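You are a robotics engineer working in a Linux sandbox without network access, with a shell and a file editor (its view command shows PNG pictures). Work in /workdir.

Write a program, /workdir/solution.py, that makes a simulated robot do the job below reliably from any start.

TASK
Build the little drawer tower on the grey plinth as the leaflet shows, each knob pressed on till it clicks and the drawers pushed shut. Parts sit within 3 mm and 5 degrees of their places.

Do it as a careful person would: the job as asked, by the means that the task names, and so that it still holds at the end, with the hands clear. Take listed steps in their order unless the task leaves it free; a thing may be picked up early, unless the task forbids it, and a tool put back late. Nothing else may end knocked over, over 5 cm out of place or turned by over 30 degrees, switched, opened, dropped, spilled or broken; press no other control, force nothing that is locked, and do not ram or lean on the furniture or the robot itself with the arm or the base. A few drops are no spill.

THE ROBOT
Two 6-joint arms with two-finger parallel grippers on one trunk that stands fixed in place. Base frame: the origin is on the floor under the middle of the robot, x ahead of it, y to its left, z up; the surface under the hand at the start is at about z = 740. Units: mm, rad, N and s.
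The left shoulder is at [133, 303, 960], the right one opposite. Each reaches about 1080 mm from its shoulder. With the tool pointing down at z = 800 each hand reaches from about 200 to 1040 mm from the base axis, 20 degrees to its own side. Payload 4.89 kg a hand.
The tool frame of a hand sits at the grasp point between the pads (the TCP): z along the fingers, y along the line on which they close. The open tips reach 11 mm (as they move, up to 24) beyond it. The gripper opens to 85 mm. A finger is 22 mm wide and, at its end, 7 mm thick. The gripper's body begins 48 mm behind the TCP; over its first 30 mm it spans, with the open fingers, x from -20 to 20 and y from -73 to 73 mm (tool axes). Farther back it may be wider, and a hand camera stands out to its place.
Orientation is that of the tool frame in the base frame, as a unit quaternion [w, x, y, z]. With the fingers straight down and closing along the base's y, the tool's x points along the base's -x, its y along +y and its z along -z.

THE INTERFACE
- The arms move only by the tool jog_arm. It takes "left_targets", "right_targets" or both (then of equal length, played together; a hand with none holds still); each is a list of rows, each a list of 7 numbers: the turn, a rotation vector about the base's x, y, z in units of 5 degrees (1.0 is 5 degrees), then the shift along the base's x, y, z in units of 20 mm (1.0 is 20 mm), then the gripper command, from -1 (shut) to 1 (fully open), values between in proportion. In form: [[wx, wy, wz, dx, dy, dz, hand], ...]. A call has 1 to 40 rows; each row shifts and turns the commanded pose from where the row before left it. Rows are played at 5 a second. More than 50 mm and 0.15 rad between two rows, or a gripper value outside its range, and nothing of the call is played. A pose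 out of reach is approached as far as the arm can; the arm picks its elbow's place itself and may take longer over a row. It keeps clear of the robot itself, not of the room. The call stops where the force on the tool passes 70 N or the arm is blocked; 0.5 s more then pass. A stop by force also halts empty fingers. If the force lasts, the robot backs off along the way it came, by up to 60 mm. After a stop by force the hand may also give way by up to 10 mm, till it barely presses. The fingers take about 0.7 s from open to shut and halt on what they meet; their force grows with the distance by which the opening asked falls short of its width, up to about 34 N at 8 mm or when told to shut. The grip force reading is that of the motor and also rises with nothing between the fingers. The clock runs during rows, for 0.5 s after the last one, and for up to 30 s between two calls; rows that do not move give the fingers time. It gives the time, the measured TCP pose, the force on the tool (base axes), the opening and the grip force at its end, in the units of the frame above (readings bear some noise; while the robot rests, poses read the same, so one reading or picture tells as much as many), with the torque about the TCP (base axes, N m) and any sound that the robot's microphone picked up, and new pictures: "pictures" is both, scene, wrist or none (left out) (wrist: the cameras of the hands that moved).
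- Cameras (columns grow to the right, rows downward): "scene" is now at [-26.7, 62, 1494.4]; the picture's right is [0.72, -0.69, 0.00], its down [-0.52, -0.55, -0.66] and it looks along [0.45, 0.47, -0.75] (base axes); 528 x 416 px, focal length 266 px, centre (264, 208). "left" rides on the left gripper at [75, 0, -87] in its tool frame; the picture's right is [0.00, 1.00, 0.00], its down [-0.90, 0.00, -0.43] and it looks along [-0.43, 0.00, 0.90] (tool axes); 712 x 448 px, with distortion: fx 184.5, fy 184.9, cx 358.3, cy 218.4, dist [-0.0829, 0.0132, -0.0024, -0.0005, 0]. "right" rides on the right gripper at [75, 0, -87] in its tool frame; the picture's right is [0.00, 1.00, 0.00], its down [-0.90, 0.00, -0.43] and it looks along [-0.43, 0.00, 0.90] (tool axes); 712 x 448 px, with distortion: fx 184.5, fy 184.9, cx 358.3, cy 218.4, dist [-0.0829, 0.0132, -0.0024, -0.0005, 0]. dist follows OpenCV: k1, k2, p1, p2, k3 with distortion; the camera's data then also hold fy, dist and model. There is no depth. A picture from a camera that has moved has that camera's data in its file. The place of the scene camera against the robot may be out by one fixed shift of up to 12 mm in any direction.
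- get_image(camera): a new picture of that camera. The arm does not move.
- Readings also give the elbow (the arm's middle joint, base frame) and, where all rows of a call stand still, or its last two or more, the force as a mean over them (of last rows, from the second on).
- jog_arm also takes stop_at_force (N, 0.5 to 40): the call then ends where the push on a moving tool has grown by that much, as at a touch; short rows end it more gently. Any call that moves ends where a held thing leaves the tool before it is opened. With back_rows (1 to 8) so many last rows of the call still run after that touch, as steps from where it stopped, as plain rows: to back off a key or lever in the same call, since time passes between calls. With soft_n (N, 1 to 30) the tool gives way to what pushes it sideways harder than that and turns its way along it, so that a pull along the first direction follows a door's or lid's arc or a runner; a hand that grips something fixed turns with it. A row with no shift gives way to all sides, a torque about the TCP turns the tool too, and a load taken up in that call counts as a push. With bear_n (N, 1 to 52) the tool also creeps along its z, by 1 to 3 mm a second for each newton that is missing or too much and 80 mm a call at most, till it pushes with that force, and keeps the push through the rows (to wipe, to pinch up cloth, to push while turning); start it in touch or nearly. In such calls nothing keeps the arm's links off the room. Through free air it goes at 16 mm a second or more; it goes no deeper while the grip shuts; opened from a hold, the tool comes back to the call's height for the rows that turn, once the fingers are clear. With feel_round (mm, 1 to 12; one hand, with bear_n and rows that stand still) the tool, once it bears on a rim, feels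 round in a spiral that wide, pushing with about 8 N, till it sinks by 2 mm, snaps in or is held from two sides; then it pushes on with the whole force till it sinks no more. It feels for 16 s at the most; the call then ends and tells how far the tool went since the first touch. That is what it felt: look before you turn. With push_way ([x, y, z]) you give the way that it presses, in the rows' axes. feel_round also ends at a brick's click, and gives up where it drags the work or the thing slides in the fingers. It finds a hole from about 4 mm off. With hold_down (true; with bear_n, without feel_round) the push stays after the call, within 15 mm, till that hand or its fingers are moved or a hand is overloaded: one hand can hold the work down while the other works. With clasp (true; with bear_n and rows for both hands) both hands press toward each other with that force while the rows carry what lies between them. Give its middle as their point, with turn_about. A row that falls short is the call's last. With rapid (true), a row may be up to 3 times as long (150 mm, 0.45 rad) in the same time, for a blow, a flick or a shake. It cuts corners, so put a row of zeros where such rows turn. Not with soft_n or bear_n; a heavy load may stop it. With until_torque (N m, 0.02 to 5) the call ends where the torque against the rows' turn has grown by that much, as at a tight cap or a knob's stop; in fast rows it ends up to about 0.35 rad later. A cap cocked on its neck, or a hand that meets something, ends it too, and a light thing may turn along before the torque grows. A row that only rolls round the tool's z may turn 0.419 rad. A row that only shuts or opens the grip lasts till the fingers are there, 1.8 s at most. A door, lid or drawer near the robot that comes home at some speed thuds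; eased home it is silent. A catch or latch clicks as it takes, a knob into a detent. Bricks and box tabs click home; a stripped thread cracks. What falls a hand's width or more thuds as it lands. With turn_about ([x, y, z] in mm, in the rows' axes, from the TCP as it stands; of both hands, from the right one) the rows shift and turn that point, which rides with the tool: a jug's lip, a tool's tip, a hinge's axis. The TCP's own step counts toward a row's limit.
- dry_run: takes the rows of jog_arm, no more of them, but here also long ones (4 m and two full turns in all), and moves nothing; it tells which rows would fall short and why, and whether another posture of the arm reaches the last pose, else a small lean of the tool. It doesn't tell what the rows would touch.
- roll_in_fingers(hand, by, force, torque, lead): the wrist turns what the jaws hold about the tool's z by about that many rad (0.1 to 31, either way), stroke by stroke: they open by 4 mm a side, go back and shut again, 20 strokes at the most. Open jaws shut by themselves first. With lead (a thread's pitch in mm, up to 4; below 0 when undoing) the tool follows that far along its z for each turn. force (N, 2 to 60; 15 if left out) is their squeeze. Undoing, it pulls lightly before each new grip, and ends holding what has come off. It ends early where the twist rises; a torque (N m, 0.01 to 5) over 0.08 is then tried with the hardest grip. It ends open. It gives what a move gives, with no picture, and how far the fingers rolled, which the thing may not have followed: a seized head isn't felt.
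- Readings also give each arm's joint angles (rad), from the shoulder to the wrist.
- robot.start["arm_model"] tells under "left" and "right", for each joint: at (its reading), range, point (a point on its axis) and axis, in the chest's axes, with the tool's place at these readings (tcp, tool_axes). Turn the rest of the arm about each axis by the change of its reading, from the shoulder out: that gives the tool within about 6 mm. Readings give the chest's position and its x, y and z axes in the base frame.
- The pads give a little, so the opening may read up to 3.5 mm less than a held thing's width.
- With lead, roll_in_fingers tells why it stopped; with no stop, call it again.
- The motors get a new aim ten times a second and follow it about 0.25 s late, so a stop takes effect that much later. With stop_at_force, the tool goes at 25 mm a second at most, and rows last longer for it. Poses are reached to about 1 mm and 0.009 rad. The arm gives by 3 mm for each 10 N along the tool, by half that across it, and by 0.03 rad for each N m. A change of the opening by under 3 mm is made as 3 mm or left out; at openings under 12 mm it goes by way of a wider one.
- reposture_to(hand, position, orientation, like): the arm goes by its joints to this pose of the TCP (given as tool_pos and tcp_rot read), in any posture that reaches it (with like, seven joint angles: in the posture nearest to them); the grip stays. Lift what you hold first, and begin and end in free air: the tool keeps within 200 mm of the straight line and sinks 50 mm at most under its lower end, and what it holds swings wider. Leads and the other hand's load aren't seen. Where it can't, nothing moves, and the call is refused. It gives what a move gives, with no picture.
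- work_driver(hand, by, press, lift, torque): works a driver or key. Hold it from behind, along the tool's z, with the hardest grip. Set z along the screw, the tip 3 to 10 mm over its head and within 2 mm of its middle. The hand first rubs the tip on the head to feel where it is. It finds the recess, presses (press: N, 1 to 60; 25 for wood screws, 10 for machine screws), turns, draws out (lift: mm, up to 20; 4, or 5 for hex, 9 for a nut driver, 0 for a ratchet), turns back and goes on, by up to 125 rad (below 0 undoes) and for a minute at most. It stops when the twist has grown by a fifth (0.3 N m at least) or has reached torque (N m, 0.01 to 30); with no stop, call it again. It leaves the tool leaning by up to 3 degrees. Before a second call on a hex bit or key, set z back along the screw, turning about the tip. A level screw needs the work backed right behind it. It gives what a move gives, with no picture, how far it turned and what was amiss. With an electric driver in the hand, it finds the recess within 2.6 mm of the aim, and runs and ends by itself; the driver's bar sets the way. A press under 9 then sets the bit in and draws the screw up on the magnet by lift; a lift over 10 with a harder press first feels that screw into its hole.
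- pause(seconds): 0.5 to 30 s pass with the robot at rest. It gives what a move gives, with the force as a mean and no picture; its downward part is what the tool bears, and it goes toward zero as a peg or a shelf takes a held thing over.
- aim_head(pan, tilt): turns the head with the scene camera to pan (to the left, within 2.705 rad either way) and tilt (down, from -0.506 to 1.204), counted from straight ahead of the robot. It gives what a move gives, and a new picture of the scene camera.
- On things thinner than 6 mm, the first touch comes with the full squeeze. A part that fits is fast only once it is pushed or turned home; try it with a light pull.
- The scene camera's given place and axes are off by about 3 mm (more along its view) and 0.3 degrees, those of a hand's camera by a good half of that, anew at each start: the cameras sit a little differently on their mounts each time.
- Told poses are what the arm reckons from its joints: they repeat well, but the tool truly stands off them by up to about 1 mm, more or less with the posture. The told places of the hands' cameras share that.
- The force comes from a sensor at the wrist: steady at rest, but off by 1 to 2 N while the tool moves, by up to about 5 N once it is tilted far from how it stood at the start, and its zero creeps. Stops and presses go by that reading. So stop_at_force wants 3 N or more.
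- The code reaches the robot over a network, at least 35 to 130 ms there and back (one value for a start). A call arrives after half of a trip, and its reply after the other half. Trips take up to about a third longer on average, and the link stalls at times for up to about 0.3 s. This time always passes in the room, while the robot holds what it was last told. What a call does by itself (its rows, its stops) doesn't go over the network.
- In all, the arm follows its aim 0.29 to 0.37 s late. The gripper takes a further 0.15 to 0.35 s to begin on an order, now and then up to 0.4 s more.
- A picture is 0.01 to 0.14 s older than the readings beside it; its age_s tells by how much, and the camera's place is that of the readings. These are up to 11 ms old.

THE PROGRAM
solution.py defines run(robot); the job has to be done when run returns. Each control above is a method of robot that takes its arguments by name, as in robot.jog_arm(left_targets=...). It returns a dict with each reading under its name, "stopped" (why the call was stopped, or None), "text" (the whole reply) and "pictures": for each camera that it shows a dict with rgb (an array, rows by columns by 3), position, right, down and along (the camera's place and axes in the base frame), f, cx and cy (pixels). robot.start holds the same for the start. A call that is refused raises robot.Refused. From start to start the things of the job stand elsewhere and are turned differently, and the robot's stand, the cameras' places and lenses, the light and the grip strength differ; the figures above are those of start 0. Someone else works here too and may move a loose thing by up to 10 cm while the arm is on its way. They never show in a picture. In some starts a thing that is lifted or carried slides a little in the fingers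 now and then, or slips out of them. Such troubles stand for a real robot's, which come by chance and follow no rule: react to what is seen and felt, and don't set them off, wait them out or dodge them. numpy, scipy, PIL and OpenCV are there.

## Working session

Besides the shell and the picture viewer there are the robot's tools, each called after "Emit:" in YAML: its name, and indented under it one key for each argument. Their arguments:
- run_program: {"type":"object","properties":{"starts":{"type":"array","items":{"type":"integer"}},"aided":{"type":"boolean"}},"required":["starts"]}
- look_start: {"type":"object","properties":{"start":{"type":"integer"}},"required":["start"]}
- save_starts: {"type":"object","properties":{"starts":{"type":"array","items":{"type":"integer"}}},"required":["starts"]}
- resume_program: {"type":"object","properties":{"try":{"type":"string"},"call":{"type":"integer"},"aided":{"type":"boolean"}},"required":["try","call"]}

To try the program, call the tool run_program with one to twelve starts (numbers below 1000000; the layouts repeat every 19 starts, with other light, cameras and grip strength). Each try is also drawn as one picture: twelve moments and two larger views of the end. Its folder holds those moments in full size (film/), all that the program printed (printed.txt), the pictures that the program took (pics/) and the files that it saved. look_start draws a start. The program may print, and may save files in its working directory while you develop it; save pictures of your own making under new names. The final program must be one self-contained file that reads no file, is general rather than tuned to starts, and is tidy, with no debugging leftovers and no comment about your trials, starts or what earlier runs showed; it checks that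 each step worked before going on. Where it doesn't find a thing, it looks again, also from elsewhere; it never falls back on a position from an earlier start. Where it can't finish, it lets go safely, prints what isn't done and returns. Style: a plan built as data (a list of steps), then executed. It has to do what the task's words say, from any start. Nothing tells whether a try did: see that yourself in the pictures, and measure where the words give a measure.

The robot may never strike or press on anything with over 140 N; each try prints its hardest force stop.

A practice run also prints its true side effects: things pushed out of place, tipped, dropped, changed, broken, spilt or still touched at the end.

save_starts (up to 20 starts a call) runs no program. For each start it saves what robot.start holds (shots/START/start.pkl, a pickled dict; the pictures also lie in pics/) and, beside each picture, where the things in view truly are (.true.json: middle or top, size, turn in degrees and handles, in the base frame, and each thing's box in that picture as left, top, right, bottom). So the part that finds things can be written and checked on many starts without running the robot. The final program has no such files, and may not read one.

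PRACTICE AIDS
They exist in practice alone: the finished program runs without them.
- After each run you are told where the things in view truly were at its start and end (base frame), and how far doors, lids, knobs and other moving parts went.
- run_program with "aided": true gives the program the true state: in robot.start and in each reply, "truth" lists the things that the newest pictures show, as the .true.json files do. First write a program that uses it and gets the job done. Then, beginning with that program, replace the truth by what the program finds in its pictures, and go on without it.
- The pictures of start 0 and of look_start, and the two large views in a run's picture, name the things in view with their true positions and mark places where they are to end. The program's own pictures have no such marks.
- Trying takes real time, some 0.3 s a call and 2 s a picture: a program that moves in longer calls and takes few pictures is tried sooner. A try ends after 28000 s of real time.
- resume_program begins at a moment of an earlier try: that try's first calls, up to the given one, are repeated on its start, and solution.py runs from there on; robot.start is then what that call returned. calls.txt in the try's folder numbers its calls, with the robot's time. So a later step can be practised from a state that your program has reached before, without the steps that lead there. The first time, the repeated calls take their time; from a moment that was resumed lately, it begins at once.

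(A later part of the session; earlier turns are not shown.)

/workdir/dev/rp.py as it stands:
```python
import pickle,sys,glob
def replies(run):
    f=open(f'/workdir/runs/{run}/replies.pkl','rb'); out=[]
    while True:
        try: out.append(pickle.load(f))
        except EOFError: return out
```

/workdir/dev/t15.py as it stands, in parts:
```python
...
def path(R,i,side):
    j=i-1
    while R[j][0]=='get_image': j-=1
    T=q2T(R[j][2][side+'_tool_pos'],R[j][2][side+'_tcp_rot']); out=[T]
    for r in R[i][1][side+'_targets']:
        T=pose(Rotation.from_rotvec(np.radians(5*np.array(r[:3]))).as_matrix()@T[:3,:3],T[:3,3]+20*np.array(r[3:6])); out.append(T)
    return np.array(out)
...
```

```bash
cd /workdir; cat > dev/verify.py <<'E'
"""last true place of every part in aided runs, in the plinth's axes"""
import sys,glob,os,numpy as np
sys.path.insert(0,'/workdir/dev')
from rp import replies
for run in sorted(glob.glob(f'/workdir/runs/{sys.argv[1]}')):
    R=replies(os.path.basename(run)); last={}
    for n,kw,r in R:
        for t in r.get('truth') or []:
            key=t['name'] if 'knob' not in t['name'] and t['name']!='tower frame' else (t['name'],round((t['centre'][2]-773)/46)) if t['centre'][2]>765 else None
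            if key: last[key]=t
    f=last.get(('tower frame',0)); a=np.radians(f['yaw']); M=np.array([[np.cos(a),np.sin(a),0],[-np.sin(a),np.cos(a),0],[0,0,1]]); c=np.array([*f['centre'][:2],0])
    o=[]
    for k,t in last.items():
        if any(w in t['name'] for w in ('little','knob','tower')): o.append((t['name'].split()[1][:2],t['centre'][2],f"{t['name'].split()[1][:2]}{np.round(M@(t['centre']-c)).astype(int).tolist()}".replace(' ','')))
    print(run[-11:],' '.join(x[2] for x in sorted(o)))
E
python dev/verify.py '026_*'; python dev/verify.py '023_start[345][2358]'; for s in 54 65 39 40 41 44 49 53; do echo == $s; grep -E "SETBACK|SLID|stopover|refound|calls" runs/026_start$s/log.txt | cut -c1-150; done
```

```text
026_start39 fr[0,0,776] fr[1,1,822] fr[0,1,868] fr[1,-2,896] kn[1,-67,773] kn[2,-66,819] kn[2,-66,865] kn[57,8,955] pi[1,-4,773] pu[1,-3,865] te[1,-3,819] to[0,1,901]
026_start40 fr[0,0,776] fr[-1,1,822] fr[-1,1,868] fr[1,-5,895] kn[-1,-66,773] kn[-1,-67,819] kn[-1,-66,865] kn[0,1,956] pi[-1,-4,773] pu[0,-3,865] te[-1,-4,819] to[-1,1,901]
026_start41 fr[0,0,776] fr[0,0,822] fr[0,0,868] fr[-2,-6,894] kn[0,-67,773] kn[1,-66,819] kn[1,-66,865] kn[-2,5,955] pi[0,-4,773] pu[1,-4,865] te[0,-4,819] to[0,0,901]
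026_start44 fr[0,0,776] fr[0,1,822] fr[0,0,868] fr[1,-14,895] kn[-2,-66,773] kn[-1,-66,819] kn[-1,-66,865] kn[108,-6,932] kn[1,2,955] pi[-1,-3,773] pu[-1,-3,865] te[0,-3,819] to[0,0,901]
026_start49 fr[0,0,776] fr[0,0,822] fr[1,1,868] fr[4,-5,895] kn[1,-67,773] kn[1,-66,819] kn[1,-66,865] kn[1,5,954] pi[0,-4,773] pu[1,-3,865] te[0,-4,819] to[0,0,901]
026_start53 fr[0,0,776] fr[0,1,822] fr[0,1,868] fr[1,-12,895] kn[-1,-66,773] kn[-1,-66,819] kn[-1,-66,865] kn[-1,3,955] pi[0,-4,773] pu[-2,-3,865] te[-2,-3,819] to[-1,0,901]
026_start54 fr[0,0,776] fr[1,1,822] fr[1,1,868] fr[-3,-10,895] kn[1,-67,773] kn[1,-66,819] kn[0,-65,865] kn[-1,-51,955] pi[1,-4,773] pu[0,-2,865] te[1,-3,819] to[1,0,901]
026_start65 fr[0,0,776] fr[0,1,822] fr[0,0,868] fr[1,-17,894] kn[-1,-67,773] kn[0,-66,819] kn[-1,-67,865] kn[1,3,955] pi[-1,-3,773] pu[0,-4,865] te[0,-2,819] to[0,0,901]
023_start38 fr[0,0,776] fr[0,0,822] fr[-1,0,868] fr[-6,-5,895] kn[1,-67,773] kn[0,-67,819] kn[0,-67,865] kn[-2,-52,955] pi[-1,-4,773] pu[-1,-3,865] te[0,-3,819] to[-1,0,901]
023_start42 fr[0,0,776] fr[-1,1,822] fr[-1,1,868] fr[2,-7,894] kn[-1,-67,773] kn[0,-66,819] kn[-1,-66,865] kn[1,5,955] pi[0,-4,773] pu[0,-2,865] te[0,-3,819] to[-1,1,901]
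023_start43 fr[0,0,776] fr[0,0,822] fr[0,1,868] fr[-3,-7,895] kn[-1,-67,773] kn[0,-66,819] kn[0,-66,865] kn[-1,-53,956] pi[-1,-4,773] pu[0,-3,865] te[0,-3,819] to[0,0,901]
023_start45 fr[0,0,776] fr[0,1,822] fr[0,1,868] fr[-4,-3,894] kn[0,-67,773] kn[0,-67,819] kn[0,-66,865] kn[0,4,954] pi[0,-4,773] pu[-1,-3,865] te[0,-4,819] to[0,1,901]
023_start52 fr[0,0,776] fr[1,0,822] fr[1,1,868] fr[-5,-9,895] kn[-1,-66,773] kn[2,-67,819] kn[1,-66,865] kn[-1,5,955] pi[-1,-3,773] pu[1,-3,865] te[1,-3,819] to[0,0,901]
== 54
   SLID 0.65 0.72 (0.6 -0.0 -1.6|-0.0 -0.3 -0.0)
calls 278 cpu 131
== 65
  stopover ('left', np.float64(1.9), '(908.0 173.2 856.0|-86.0 -31.3 31.3)')
   SLID 0.51 0.65 (-0.3 0.0 0.1|0.0 -0.1 1.1)
SETBACK 138 the teal drawer did not go into its place
SETBACK 297 the teal drawer is not shut
SETBACK 302 the teal drawer is not shut
calls 313 cpu 99
== 39
SETBACK 53 the frame 3 did not go into its place
SETBACK 65 the frame 2 is not where it was
  refound frame 2 (477.5 364.2 744.2|-0.1 -0.1 -92.3) [true off [-0.5  0.2  0.7] yaw -0.3]
   SLID 0.54 0.59 (-0.0 0.0 -0.8|0.0 -1.4 -0.0)
   SLID 0.62 0.78 (1.4 -0.0 1.1|0.0 0.0 0.0)
SETBACK 263 the knob 3 is not where it was
  refound knob 3 (532.4 -109.8 755.2|93.9 -1.0 -0.8) [true off [0.2 0.2 0.6] yaw -2.1]
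SETBACK 298 the teal drawer is not shut
calls 308 cpu 90
== 40
  stopover ('right', np.float64(1.5), '(790.7 -73.5 852.0|-37.9 -104.1 104.1)')
   SLID 0.63 0.72 (-2.5 0.0 -0.6|-0.0 1.5 0.0)
   SLID 0.62 0.71 (-0.8 -0.1 0.2|-0.5 0.9 -0.6)
SETBACK 289 the pink drawer is not shut
calls 297 cpu 94
== 41
SETBACK 115 the top slipped out of the fingers
  refound top (1091.7 305.3 743.7|0.1 0.3 45.0) [true off [-0.2  0.3 -0. ] yaw -180.0]
  stopover ('left', np.float64(1.7), '(755.3 123.3 852.0|-80.9 -46.7 46.7)')
   SLID 0.62 0.68 (-2.7 0.0 1.2|-0.0 1.6 -0.0)
   SLID 0.41 0.78 (-0.4 0.0 0.1|-0.1 3.7 0.0)
SETBACK 226 the purple drawer did not go into its place
   SLID 0.17 0.75 (-2.0 -0.0 -1.6|0.0 0.0 0.0)
SETBACK 301 the knob 3 is not where it was
  refound knob 3 (603.3 91.5 737.2|-3.6 -3.0 0.3) [true off [ 72.9 157.   -6.8] yaw -47.7]
  stopover None
SETBACK 319 there is no way to bring the knob 3 to the tower
  refound knob 3 (529.9 -65.1 743.7|0.4 -0.5 0.0) [true off [-0.1 -0.2 -0.3] yaw -48.0]
calls 371 cpu 137
== 44
   SLID 0.39 0.56 (-1.5 -0.0 6.2|0.0 7.1 -0.1)
SETBACK 151 the pink drawer did not go into its place
SETBACK 159 the pink drawer did not go into its place
   SLID 0.49 0.57 (0.6 -0.5 -2.0|-1.8 0.4 -0.7)
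   SLID 0.41 0.67 (-0.0 0.0 1.6|0.1 4.1 -0.1)
SETBACK 240 the fingers did not get hold of the knob 2
  refound knob 2 (602.8 -24.1 743.6|-0.1 0.5 -0.1) [true off [ 0.8 -0.1 -0.4] yaw -60.1]
SETBACK 283 the tower is not where it was
SETBACK 315 the tower is not where it was
calls 325 cpu 102
== 49
SETBACK 65 the frame 2 is not where it was
  refound frame 2 (970.7 161.4 743.0|-0.2 0.0 -135.0) [true off [-1.3 -1.6 -0.5] yaw 0.0]
   SLID 0.58 0.66 (0.5 0.3 0.6|1.0 -0.0 0.3)
   SLID 0.62 0.78 (-0.7 -0.1 2.6|0.1 0.3 -0.0)
   SLID 0.70 0.79 (-0.1 0.2 -2.6|0.7 0.3 0.9)
   SLID 0.50 0.71 (0.6 -0.0 0.5|0.0 0.0 0.0)
calls 300 cpu 98
== 53
SETBACK 160 the pink drawer is not shut
SETBACK 165 the pink drawer is not shut
   SLID 0.56 0.75 (-1.0 0.0 -0.8|-0.0 0.0 -0.0)
SETBACK 288 the teal drawer is not shut
calls 299 cpu 85
```

```bash
cd /workdir; ls; ls dev; ls runs | tail -20; wc -l src/*.py; cp -r src dev/src_bak_026
```

```text
data
dev
lay.py
pics
runs
shots
solution.py
src
start0
an.py
an2.py
an3.py
base.py
dbg.py
dims.py
e1.py
e2.py
ed.py
hook1.py
kin.py
maps.py
meas.py
mk.py
mkx.py
replay.py
rp.py
sheet.py
src_bak_020
src_bak_022
t0.py
t1.py
t10.py
t11.py
t12.py
t13.py
t14.py
t15.py
t16.py
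t17.py
t18.py
t19.py
t2.py
t20.py
t21.py
t22.py
t23.py
t24.py
t25.py
t26.py
t27.py
t28.py
t29.py
t3.py
t30.py
t31.py
t32.py
t4.py
t5.py
t6.py
t7.py
t8.py
t9.py
tr.py
verify.py
vt.py
x1.py
022_start27
022_start28
022_start30
022_start35
023_start38
023_start42
023_start43
023_start45
023_start46
023_start47
023_start52
023_start54
026_start39
026_start40
026_start41
026_start44
026_start49
026_start53
026_start54
026_start65
    99 src/a_geo.py
   173 src/b_shapes.py
    72 src/c_robot.py
   279 src/d_vision.py
   179 src/e_finding.py
   164 src/f_room.py
   415 src/g_plan.py
   168 src/h_arm.py
   512 src/i_build.py
  2061 total
```

```bash
cd /workdir; cat src/a_geo.py src/b_shapes.py src/c_robot.py
```

```text
"""Builds the little drawer tower on the grey plinth as the leaflet shows.

The parts are found by matching their edges in the hand cameras' pictures. Arms, grasps and paths are chosen by a
small planner. The job itself is the list PLAN; each step is checked and, if need be, done again.
Lengths are in mm; poses are 4 x 4 matrices in the robot's base frame unless a name says otherwise.
"""
import contextlib
import functools
import itertools
import math
import re
from collections import namedtuple

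import cv2
import numpy as np
from scipy.sparse.csgraph import dijkstra
from scipy.spatial import Delaunay
from scipy.spatial.transform import Rotation

# ---------------------------------------------------------------- poses

X, Y, Z = np.eye(3)
CHANCE = np.random.default_rng(0)


def unit(v):
    return v / np.maximum(np.linalg.norm(v, axis=-1, keepdims=True), 1e-9)


def first(pair):
    return pair[0]


def grid(*axes):
    return np.array(list(itertools.product(*axes)), float)


def pose(rotation=np.eye(3), position=(0, 0, 0)):
    shape = np.broadcast_shapes(np.shape(rotation)[:-2], np.shape(position)[:-1])
    T = np.zeros(shape + (4, 4))
    T[..., :3, :3], T[..., :3, 3], T[..., 3, 3] = rotation, position, 1
    return T


def shift(position):
    return pose(position=position)


def turn(axis, degrees):
    return pose(Rotation.from_rotvec(np.multiply.outer(np.radians(degrees), axis)).as_matrix())


def aim(z, x, position=(0, 0, 0)):
    """The pose whose z axis is z and whose x axis is as near to x as can be."""
    z = unit(np.asarray(z, float))
    x = unit(x - z * np.sum(x * z, -1, keepdims=True))
    return pose(np.stack(np.broadcast_arrays(x, np.cross(z, x), z), -1), position)


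def inverse(T):
    R = np.swapaxes(T[..., :3, :3], -1, -2)
    return pose(R, -np.einsum('...ij,...j->...i', R, T[..., :3, 3]))


def carry(T, points):
    return points @ np.swapaxes(T[..., :3, :3], -1, -2) + T[..., None, :3, 3]


def twist(A, B):
    """The turn (a rotation vector) and the shift that take A to B."""
    R = B[..., :3, :3] @ np.swapaxes(A[..., :3, :3], -1, -2)
    return Rotation.from_matrix(R).as_rotvec(), B[..., :3, 3] - A[..., :3, 3]


def apart(A, B):
    """How far two poses differ, in mm and in degrees."""
    w, d = twist(A, B)
    return np.linalg.norm(d, axis=-1), np.degrees(np.linalg.norm(w, axis=-1))


def between(A, B, step=10.0, degrees=3.0):
    """Poses on the straight way from A to B."""
    (w, d), (length, angle) = twist(A, B), apart(A, B)
    s = np.linspace(0, 1, 2 + int(max(length / step, angle / degrees)))[:, None]
    return pose(Rotation.from_rotvec(s * w).as_matrix() @ A[:3, :3], A[:3, 3] + s * d)


def heading(degrees):
    a = np.radians(degrees)
    return np.stack([np.cos(a), np.sin(a), 0 * a], -1)


def angle_between(a, b):
    return np.abs((a - b + 180) % 360 - 180)


def bearing(v):
    return math.degrees(math.atan2(v[1], v[0]))


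# ---------------------------------------------------------------- shapes

Solid = namedtuple('Solid', 'pose half radius')       # a prism along its z with rounded corners
ALONG = {'x': np.array([Y, Z, X]).T, 'y': np.array([Z, X, Y]).T, 'z': np.eye(3)}


def block(x, y, z, radius=0.0, along='z'):
    low, high = np.sort([x, y, z]).T
    return Solid(pose(ALONG[along], (low + high) / 2), ALONG[along].T @ (high - low) / 2, radius)


def rod(x, y, z, radius):
    return block((x - radius, x + radius), (y - radius, y + radius), z, radius)


def moved(solids, T):
    return [s._replace(pose=T @ s.pose) for s in solids]


def centre_of(shape, T):
    return carry(T, shape.middle[None])[..., 0, :]


def outline(solid, piece):
    """A solid's edges in short pieces: points, the normals of the two faces that meet there, and the rounding."""
    (a, b, c), r = solid.half, solid.radius
    spots = (np.arange(5) + 0.5) / 5
    pieces = []

    def line(start, end, n1, n2, rounding):
        length = np.linalg.norm(end - start)
        count = round(length / piece + 0.2)
        for s in (np.arange(count)[:, None] + spots) / max(count, 1):
            pieces.append(np.broadcast_arrays(start + s[:, None] * (end - start), n1, n2, rounding))

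    for quarter in range(4):
        u, v = heading(90 * quarter), heading(90 * quarter + 90)
        corner = (u + v) * (a - r, b - r, 0)
        line(corner - c * Z, corner + c * Z, u, v, r)
        for end in (-Z, Z):
            rim = corner + r * u + c * end
            line(rim, rim - 2 * v * (corner @ v), u, end, 0.0)
            count = round(r / 5.5 + 0.1)
            for s in (np.arange(count)[:, None] + spots) / max(count, 1):
                out = heading(90 * (quarter + s))
                pieces.append(np.broadcast_arrays(corner + r * out + c * end, out, end, 0.0))
    points, n1, n2, rounding = np.moveaxis(np.reshape(pieces, (-1, 4, 5, 3)), 1, 0)
    R = solid.pose[:3, :3]
    return carry(solid.pose, points), n1 @ R.T, n2 @ R.T, rounding[..., :1]


def inside(solid, points):
    beyond = np.abs((points - solid.pose[:3, 3]) @ solid.pose[:3, :3]) - solid.half
    return (beyond[..., 2] < 0) & (np.linalg.norm(np.maximum(beyond[..., :2] + solid.radius, 0), axis=-1)
                                   <= solid.radius)


class Shape:
    """A union of solids, the first of them less a hollow, with the edges that a camera can see on it."""

    def __init__(self, solids, hollow=None, piece=14.0):
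        self.solids, self.hollow = solids, hollow
        prisms = solids + [hollow] * bool(hollow)
        slabs = np.array([X, Y, Z, unit(X + Y), unit(X - Y)])
        self.normals = np.array([slabs @ s.pose[:3, :3].T for s in prisms])
        self.middles = np.einsum('mkj,mj->mk', self.normals, [s.pose[:3, 3] for s in prisms])
        self.reach = np.array([np.abs(slabs) @ s.half - [0, 0, 0, 0.42 * s.radius, 0.42 * s.radius] for s in prisms])
        corners = np.array(list(itertools.product((-1, 1), repeat=3)))
        points = np.vstack([carry(s.pose, corners * s.half) for s in solids])
        self.middle, self.half = (points.max(0) + points.min(0)) / 2, np.ptp(points, axis=0) / 2
        self.corners = self.middle + corners * self.half
        outlines = [outline(s, piece) for s in solids]
        if hollow:
            outlines.append(outline(hollow, piece))
        points, n1, n2, rounding = map(np.concatenate, zip(*outlines))
        signs = np.array([(1, 1), (1, -1), (-1, 1), (-1, -1)])
        filled = np.array([self.holds(points + 0.3 * (a * n1 + b * n2)).mean(1) > 0.5 for a, b in signs]).T
        rounded, count = rounding[:, 0, 0] > 0, filled.sum(1)
        self.groove = (count == 3) & ~rounded
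        outward = np.where(self.groove[:, None], signs[filled.argmin(1)], -signs[filled.argmax(1)])
        outward[rounded] = 1
        under, over = (self.holds(points + (rounding + d) * unit(n1 + n2)).mean(1) > 0.5 for d in (-0.4, 0.4))
        keep = np.where(rounded, under & ~over, count % 2 == 1)
        self.edges = [e[keep] for e in (points, n1 * outward[:, None, :1], n2 * outward[:, None, 1:], rounding)]
        self.groove = self.groove[keep]

    def holds(self, points):
        within = [inside(s, points) for s in self.solids]
        if self.hollow:
            within[0] &= ~inside(self.hollow, points)
        return np.any(within, 0)

    def hides(self, eye, points, margin=-0.15):
        """Whether the shape lies between the eye and the points (all in the shape's axes)."""
        normals, reach = self.normals.reshape(-1, 3).T, self.reach + margin
        if self.hollow:
            reach[-1] = self.reach[-1] + abs(margin)
        rate = ((points - eye) @ normals).astype(np.float32)
        rate[rate == 0] = 1e-6
        middle = (self.middles.ravel() - eye @ normals).astype(np.float32) / rate
        half = reach.ravel().astype(np.float32) / np.abs(rate)
        split = points.shape[:-1] + reach.shape
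        enter = np.maximum((middle - half).reshape(split).max(-1), 0)
        leave = np.minimum((middle + half).reshape(split).min(-1), 1)
        hit = enter < leave
        if self.hollow:
            hit[..., 0] &= (enter[..., -1] > enter[..., 0]) | (leave[..., -1] < leave[..., 0])
        return hit[..., :len(self.solids)].any(-1)

    def seen_from(self, eye):
        """The edges as they show from the eye: points, directions, outward normals, and which of them show."""
        points, n1, n2, rounding = self.edges
        view = unit(eye - points)
        f1, f2 = np.sum(n1 * view, -1, keepdims=True), np.sum(n2 * view, -1, keepdims=True)
        skyline = f1 * f2 < 0
        out = unit(np.where(skyline & (rounding > 0), np.abs(f2) * n1 + np.abs(f1) * n2, n1 + n2))
        points = points + rounding * out
        shows = (skyline & ~self.groove[:, None, None] | (f1 > 0) & (f2 > 0) & (rounding <= 2.5))[..., 0]
        shows[shows] = ~self.hides(eye, (points + (0.3 + 0.09 * rounding) * out)[shows])
        return points, np.cross(n1, n2), out, shows


class Stack:
    """Shapes with their poses, seen as one."""

    def __init__(self, parts):
        self.parts = parts
        self.corners = np.vstack([carry(T, shape.corners) for shape, T in parts])
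        self.middle, self.half = (self.corners.max(0) + self.corners.min(0)) / 2, np.ptp(self.corners, axis=0) / 2
        self.groove = np.concatenate([shape.groove for shape, _ in parts])

    def hides(self, eye, points, margin=-0.15):
        return np.any([shape.hides(carry(inverse(T), eye[None])[0], carry(inverse(T), points), margin)
                       for shape, T in self.parts], 0)

    def seen_from(self, eye):
        pieces = []
        for shape, T in self.parts:
            points, along, out, shows = shape.seen_from(carry(inverse(T), eye[None])[0])
            points, along, out = carry(T, points), along @ T[:3, :3].T, out @ T[:3, :3].T
            for other, where in self.parts:
                if where is not T and shows.any():
                    ends = carry(inverse(where), np.vstack([eye, (points + 0.5 * out)[shows]]))
                    shows[shows] = ~other.hides(ends[0], ends[1:])
            pieces.append((points, along, out, shows))
        return tuple(map(np.concatenate, zip(*pieces)))


# Sizes of the things. A thing's x runs to its right, y to its back, z up.
DESK_HEIGHT, TRAY_FLOOR = 740.0, 4.0
POSTS = list(itertools.product((-56.0, 56.0), (-52.0, 52.0)))
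PLINTH_HEIGHT, STOREY, FLOOR, PEG = 10.0, 46.0, 2.2, 7.0
DRAWER_LENGTH, DRAWER_HEIGHT, STUD = 112.0, 40.8, 7.0

PLINTH = Shape([block((-63, 63), (-60, 60), (0, PLINTH_HEIGHT), 3.0)] + [rod(x, y, (10, 15), 2.6) for x, y in POSTS])
FRAME = Shape([block((-51.7, 51.7), (-58.3, 59), (0, 45.7))]
              + [rod(x, y, z, radius) for x, y in POSTS for z, radius in (((0, 45.7), 7.0), ((45.7, 53), 2.7))],
              block((-48.8, 48.8), (-58.3, 56), (FLOOR, 45.7)))
TOP = Shape([block((-63.9, 63.9), (-61, 61), (10.5, 26.5), 8.0)] + [rod(x, y, (0, 10.5), 7.0) for x, y in POSTS]
            + [block((-47, 47), (56 * s, 58.5 * s), (0, 10.5)) for s in (-1, 1)],
            block((-61.1, 61.1), (-58.2, 58.2), (13, 26.5), 5.2))
DRAWER = Shape([block((-47.8, 47.8), (0, DRAWER_LENGTH), (0, DRAWER_HEIGHT), 2.5),
                block((-2.8, 2.8), (-STUD, 0), (17.6, 23.2), 2.8, 'y')],
               block((-46, 46), (1.8, DRAWER_LENGTH - 1.8), (2, DRAWER_HEIGHT)))
KNOB = Shape([rod(0, 0, (0, 9), 7.0), rod(0, 0, (9, 16), 10.25)], piece=8.0)
LEAFLET = Shape(moved([block((-210, 210), (0, 296), (-1, 0))], shift((0, -96, 0.5)) @ turn(X, 60)), piece=35.0)


def tray(width, depth):
    x, y = np.array([-0.5, 0.5]) * width, np.array([-0.5, 0.5]) * depth
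    return Shape([block(x, y, (0, 11), 12.0)], block(x * (1 - 6 / width), y * (1 - 6 / depth), (4, 11), 9.0), 25.0)


# ---------------------------------------------------------------- the robot's build

UPPER_ARM, FOREARM, OFFSET, WRIST, HAND = 425.0, 392.0, 134.0, 100.0, 242.0
MOUNT = np.array([60.0, 420.0, 960.0])                # of the left arm; the right one is its mirror image
MIRROR = {'left': np.array([1.0, 1.0, 1.0]), 'right': np.array([1.0, -1.0, 1.0])}
LENS = np.array([75.0, 0.0, -87.0])                   # the hand camera in the tool's axes
FULL_OPENING = 85.0


def joints_for(side, T):
    """Joint angles for tool poses (NaN where out of reach), with the elbow up."""
    z, x = T[..., :3, 2] * MIRROR[side], T[..., :3, 0] * MIRROR[side]
    d = T[..., :3, 3] * MIRROR[side] - HAND * z - MOUNT
    with np.errstate(invalid='ignore'):
        pan = np.arctan2(d[..., 1], d[..., 0]) + np.arcsin(OFFSET / np.hypot(d[..., 0], d[..., 1]))
        ahead = heading(np.degrees(pan))
        pitch = np.arctan2(-np.sum(z * ahead, -1), -z[..., 2])
        out, up = np.sum(d * ahead, -1) - WRIST * np.cos(pitch), d[..., 2] + WRIST * np.sin(pitch)
        elbow = np.arccos((out ** 2 + up ** 2 - UPPER_ARM ** 2 - FOREARM ** 2) / (2 * UPPER_ARM * FOREARM))
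        lift = np.arctan2(out, up) - np.arctan2(FOREARM * np.sin(elbow), UPPER_ARM + FOREARM * np.cos(elbow))
        swing = np.arccos(np.clip(-np.sum(z * np.cross(Z, ahead), -1), -1, 1))
    link = ahead * np.cos(pitch)[..., None] - Z * np.sin(pitch)[..., None]
    roll = np.arctan2(np.sum(np.cross(z, link) * x, -1), -np.sum(link * x, -1))
    return np.stack([-pan, lift, elbow, lift + elbow - pitch, swing, roll], -1)


def posture(side, q):
    """The tool's pose and the arm's corners (shoulder, elbow twice, wrist three times) for joint angles."""
    pan, lift, elbow, bend, swing, roll = np.moveaxis(q, -1, 0)[..., None]
    ahead = heading(np.degrees(-pan[..., 0]))
    across, pitch = np.cross(Z, ahead), lift + elbow - bend

    def lean(angle):
        return ahead * np.sin(angle) + Z * np.cos(angle)

    link = lean(pitch + math.pi / 2)
    corners = np.cumsum([MOUNT - 138 * across, UPPER_ARM * lean(lift), 131 * across, FOREARM * lean(lift + elbow),
                         -127 * across, WRIST * link], 0)
    z = -across * np.cos(swing) - lean(pitch) * np.sin(swing)
    x = -link * np.cos(roll) + np.cross(z, link) * np.sin(roll)
    m = MIRROR[side]
    return aim(z * m, x * m, (corners[-1] + HAND * z) * m), np.moveaxis(corners, 0, -2) * m


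def fingertip(opening):
    """How far the tips reach beyond the TCP; the fingers swing on links."""
    return math.sqrt(57.5 ** 2 - (opening / 2 - 5.6) ** 2) - 33.0


@functools.lru_cache(64)
def pads(opening):
    """The two fingertips as a camera sees them: a dark pad on a lighter holder each."""
    tip = fingertip(opening) + 0.35
    return Shape([block((-10.8, 10.8), (s * (opening / 2 + inner), s * (opening / 2 + outer)), (tip - 37.2, tip))
                  for s in (-1, 1) for inner, outer in ((0.15, 1.45), (1.85, 6.85))], piece=7.0)


@functools.lru_cache(64)
def hand_balls(opening):
    """The hand as balls (x, y, z, radius) in the tool's axes: the fingers, and the rest with the camera."""
    tip, half = fingertip(opening), opening / 2
    fingers = [(x, s * (half + 3.7), tip - back, 5.5) for s in (-1, 1) for x in (-7, 7) for back in (4, 14, 24)]
    rest = [(0, 0, -108, 41), (0, 0, -148, 41), (0, 0, -190, 42), (48, 0, -115, 16), (78, 0, -100, 22)]
    for s in (-1, 1):
        rest += [(-41, s * 6, z, 18) for z in (-94, -110)]
        rest += [(x, s * (half + 8), tip - 43, 11) for x in (-10, 10)]
        rest += [(0, s * (half + 10), tip - 30, 12), (0, s * (half + 22), tip - 49, 15),
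                 (0, s * (half / 2 + 10), -52, 22), (0, s * (half / 2 + 38), -57, 17),
                 (0, s * 54, -76, 20), (0, s * 20, -76, 26)]
    return np.array(fingers, float), np.array(rest, float)
```

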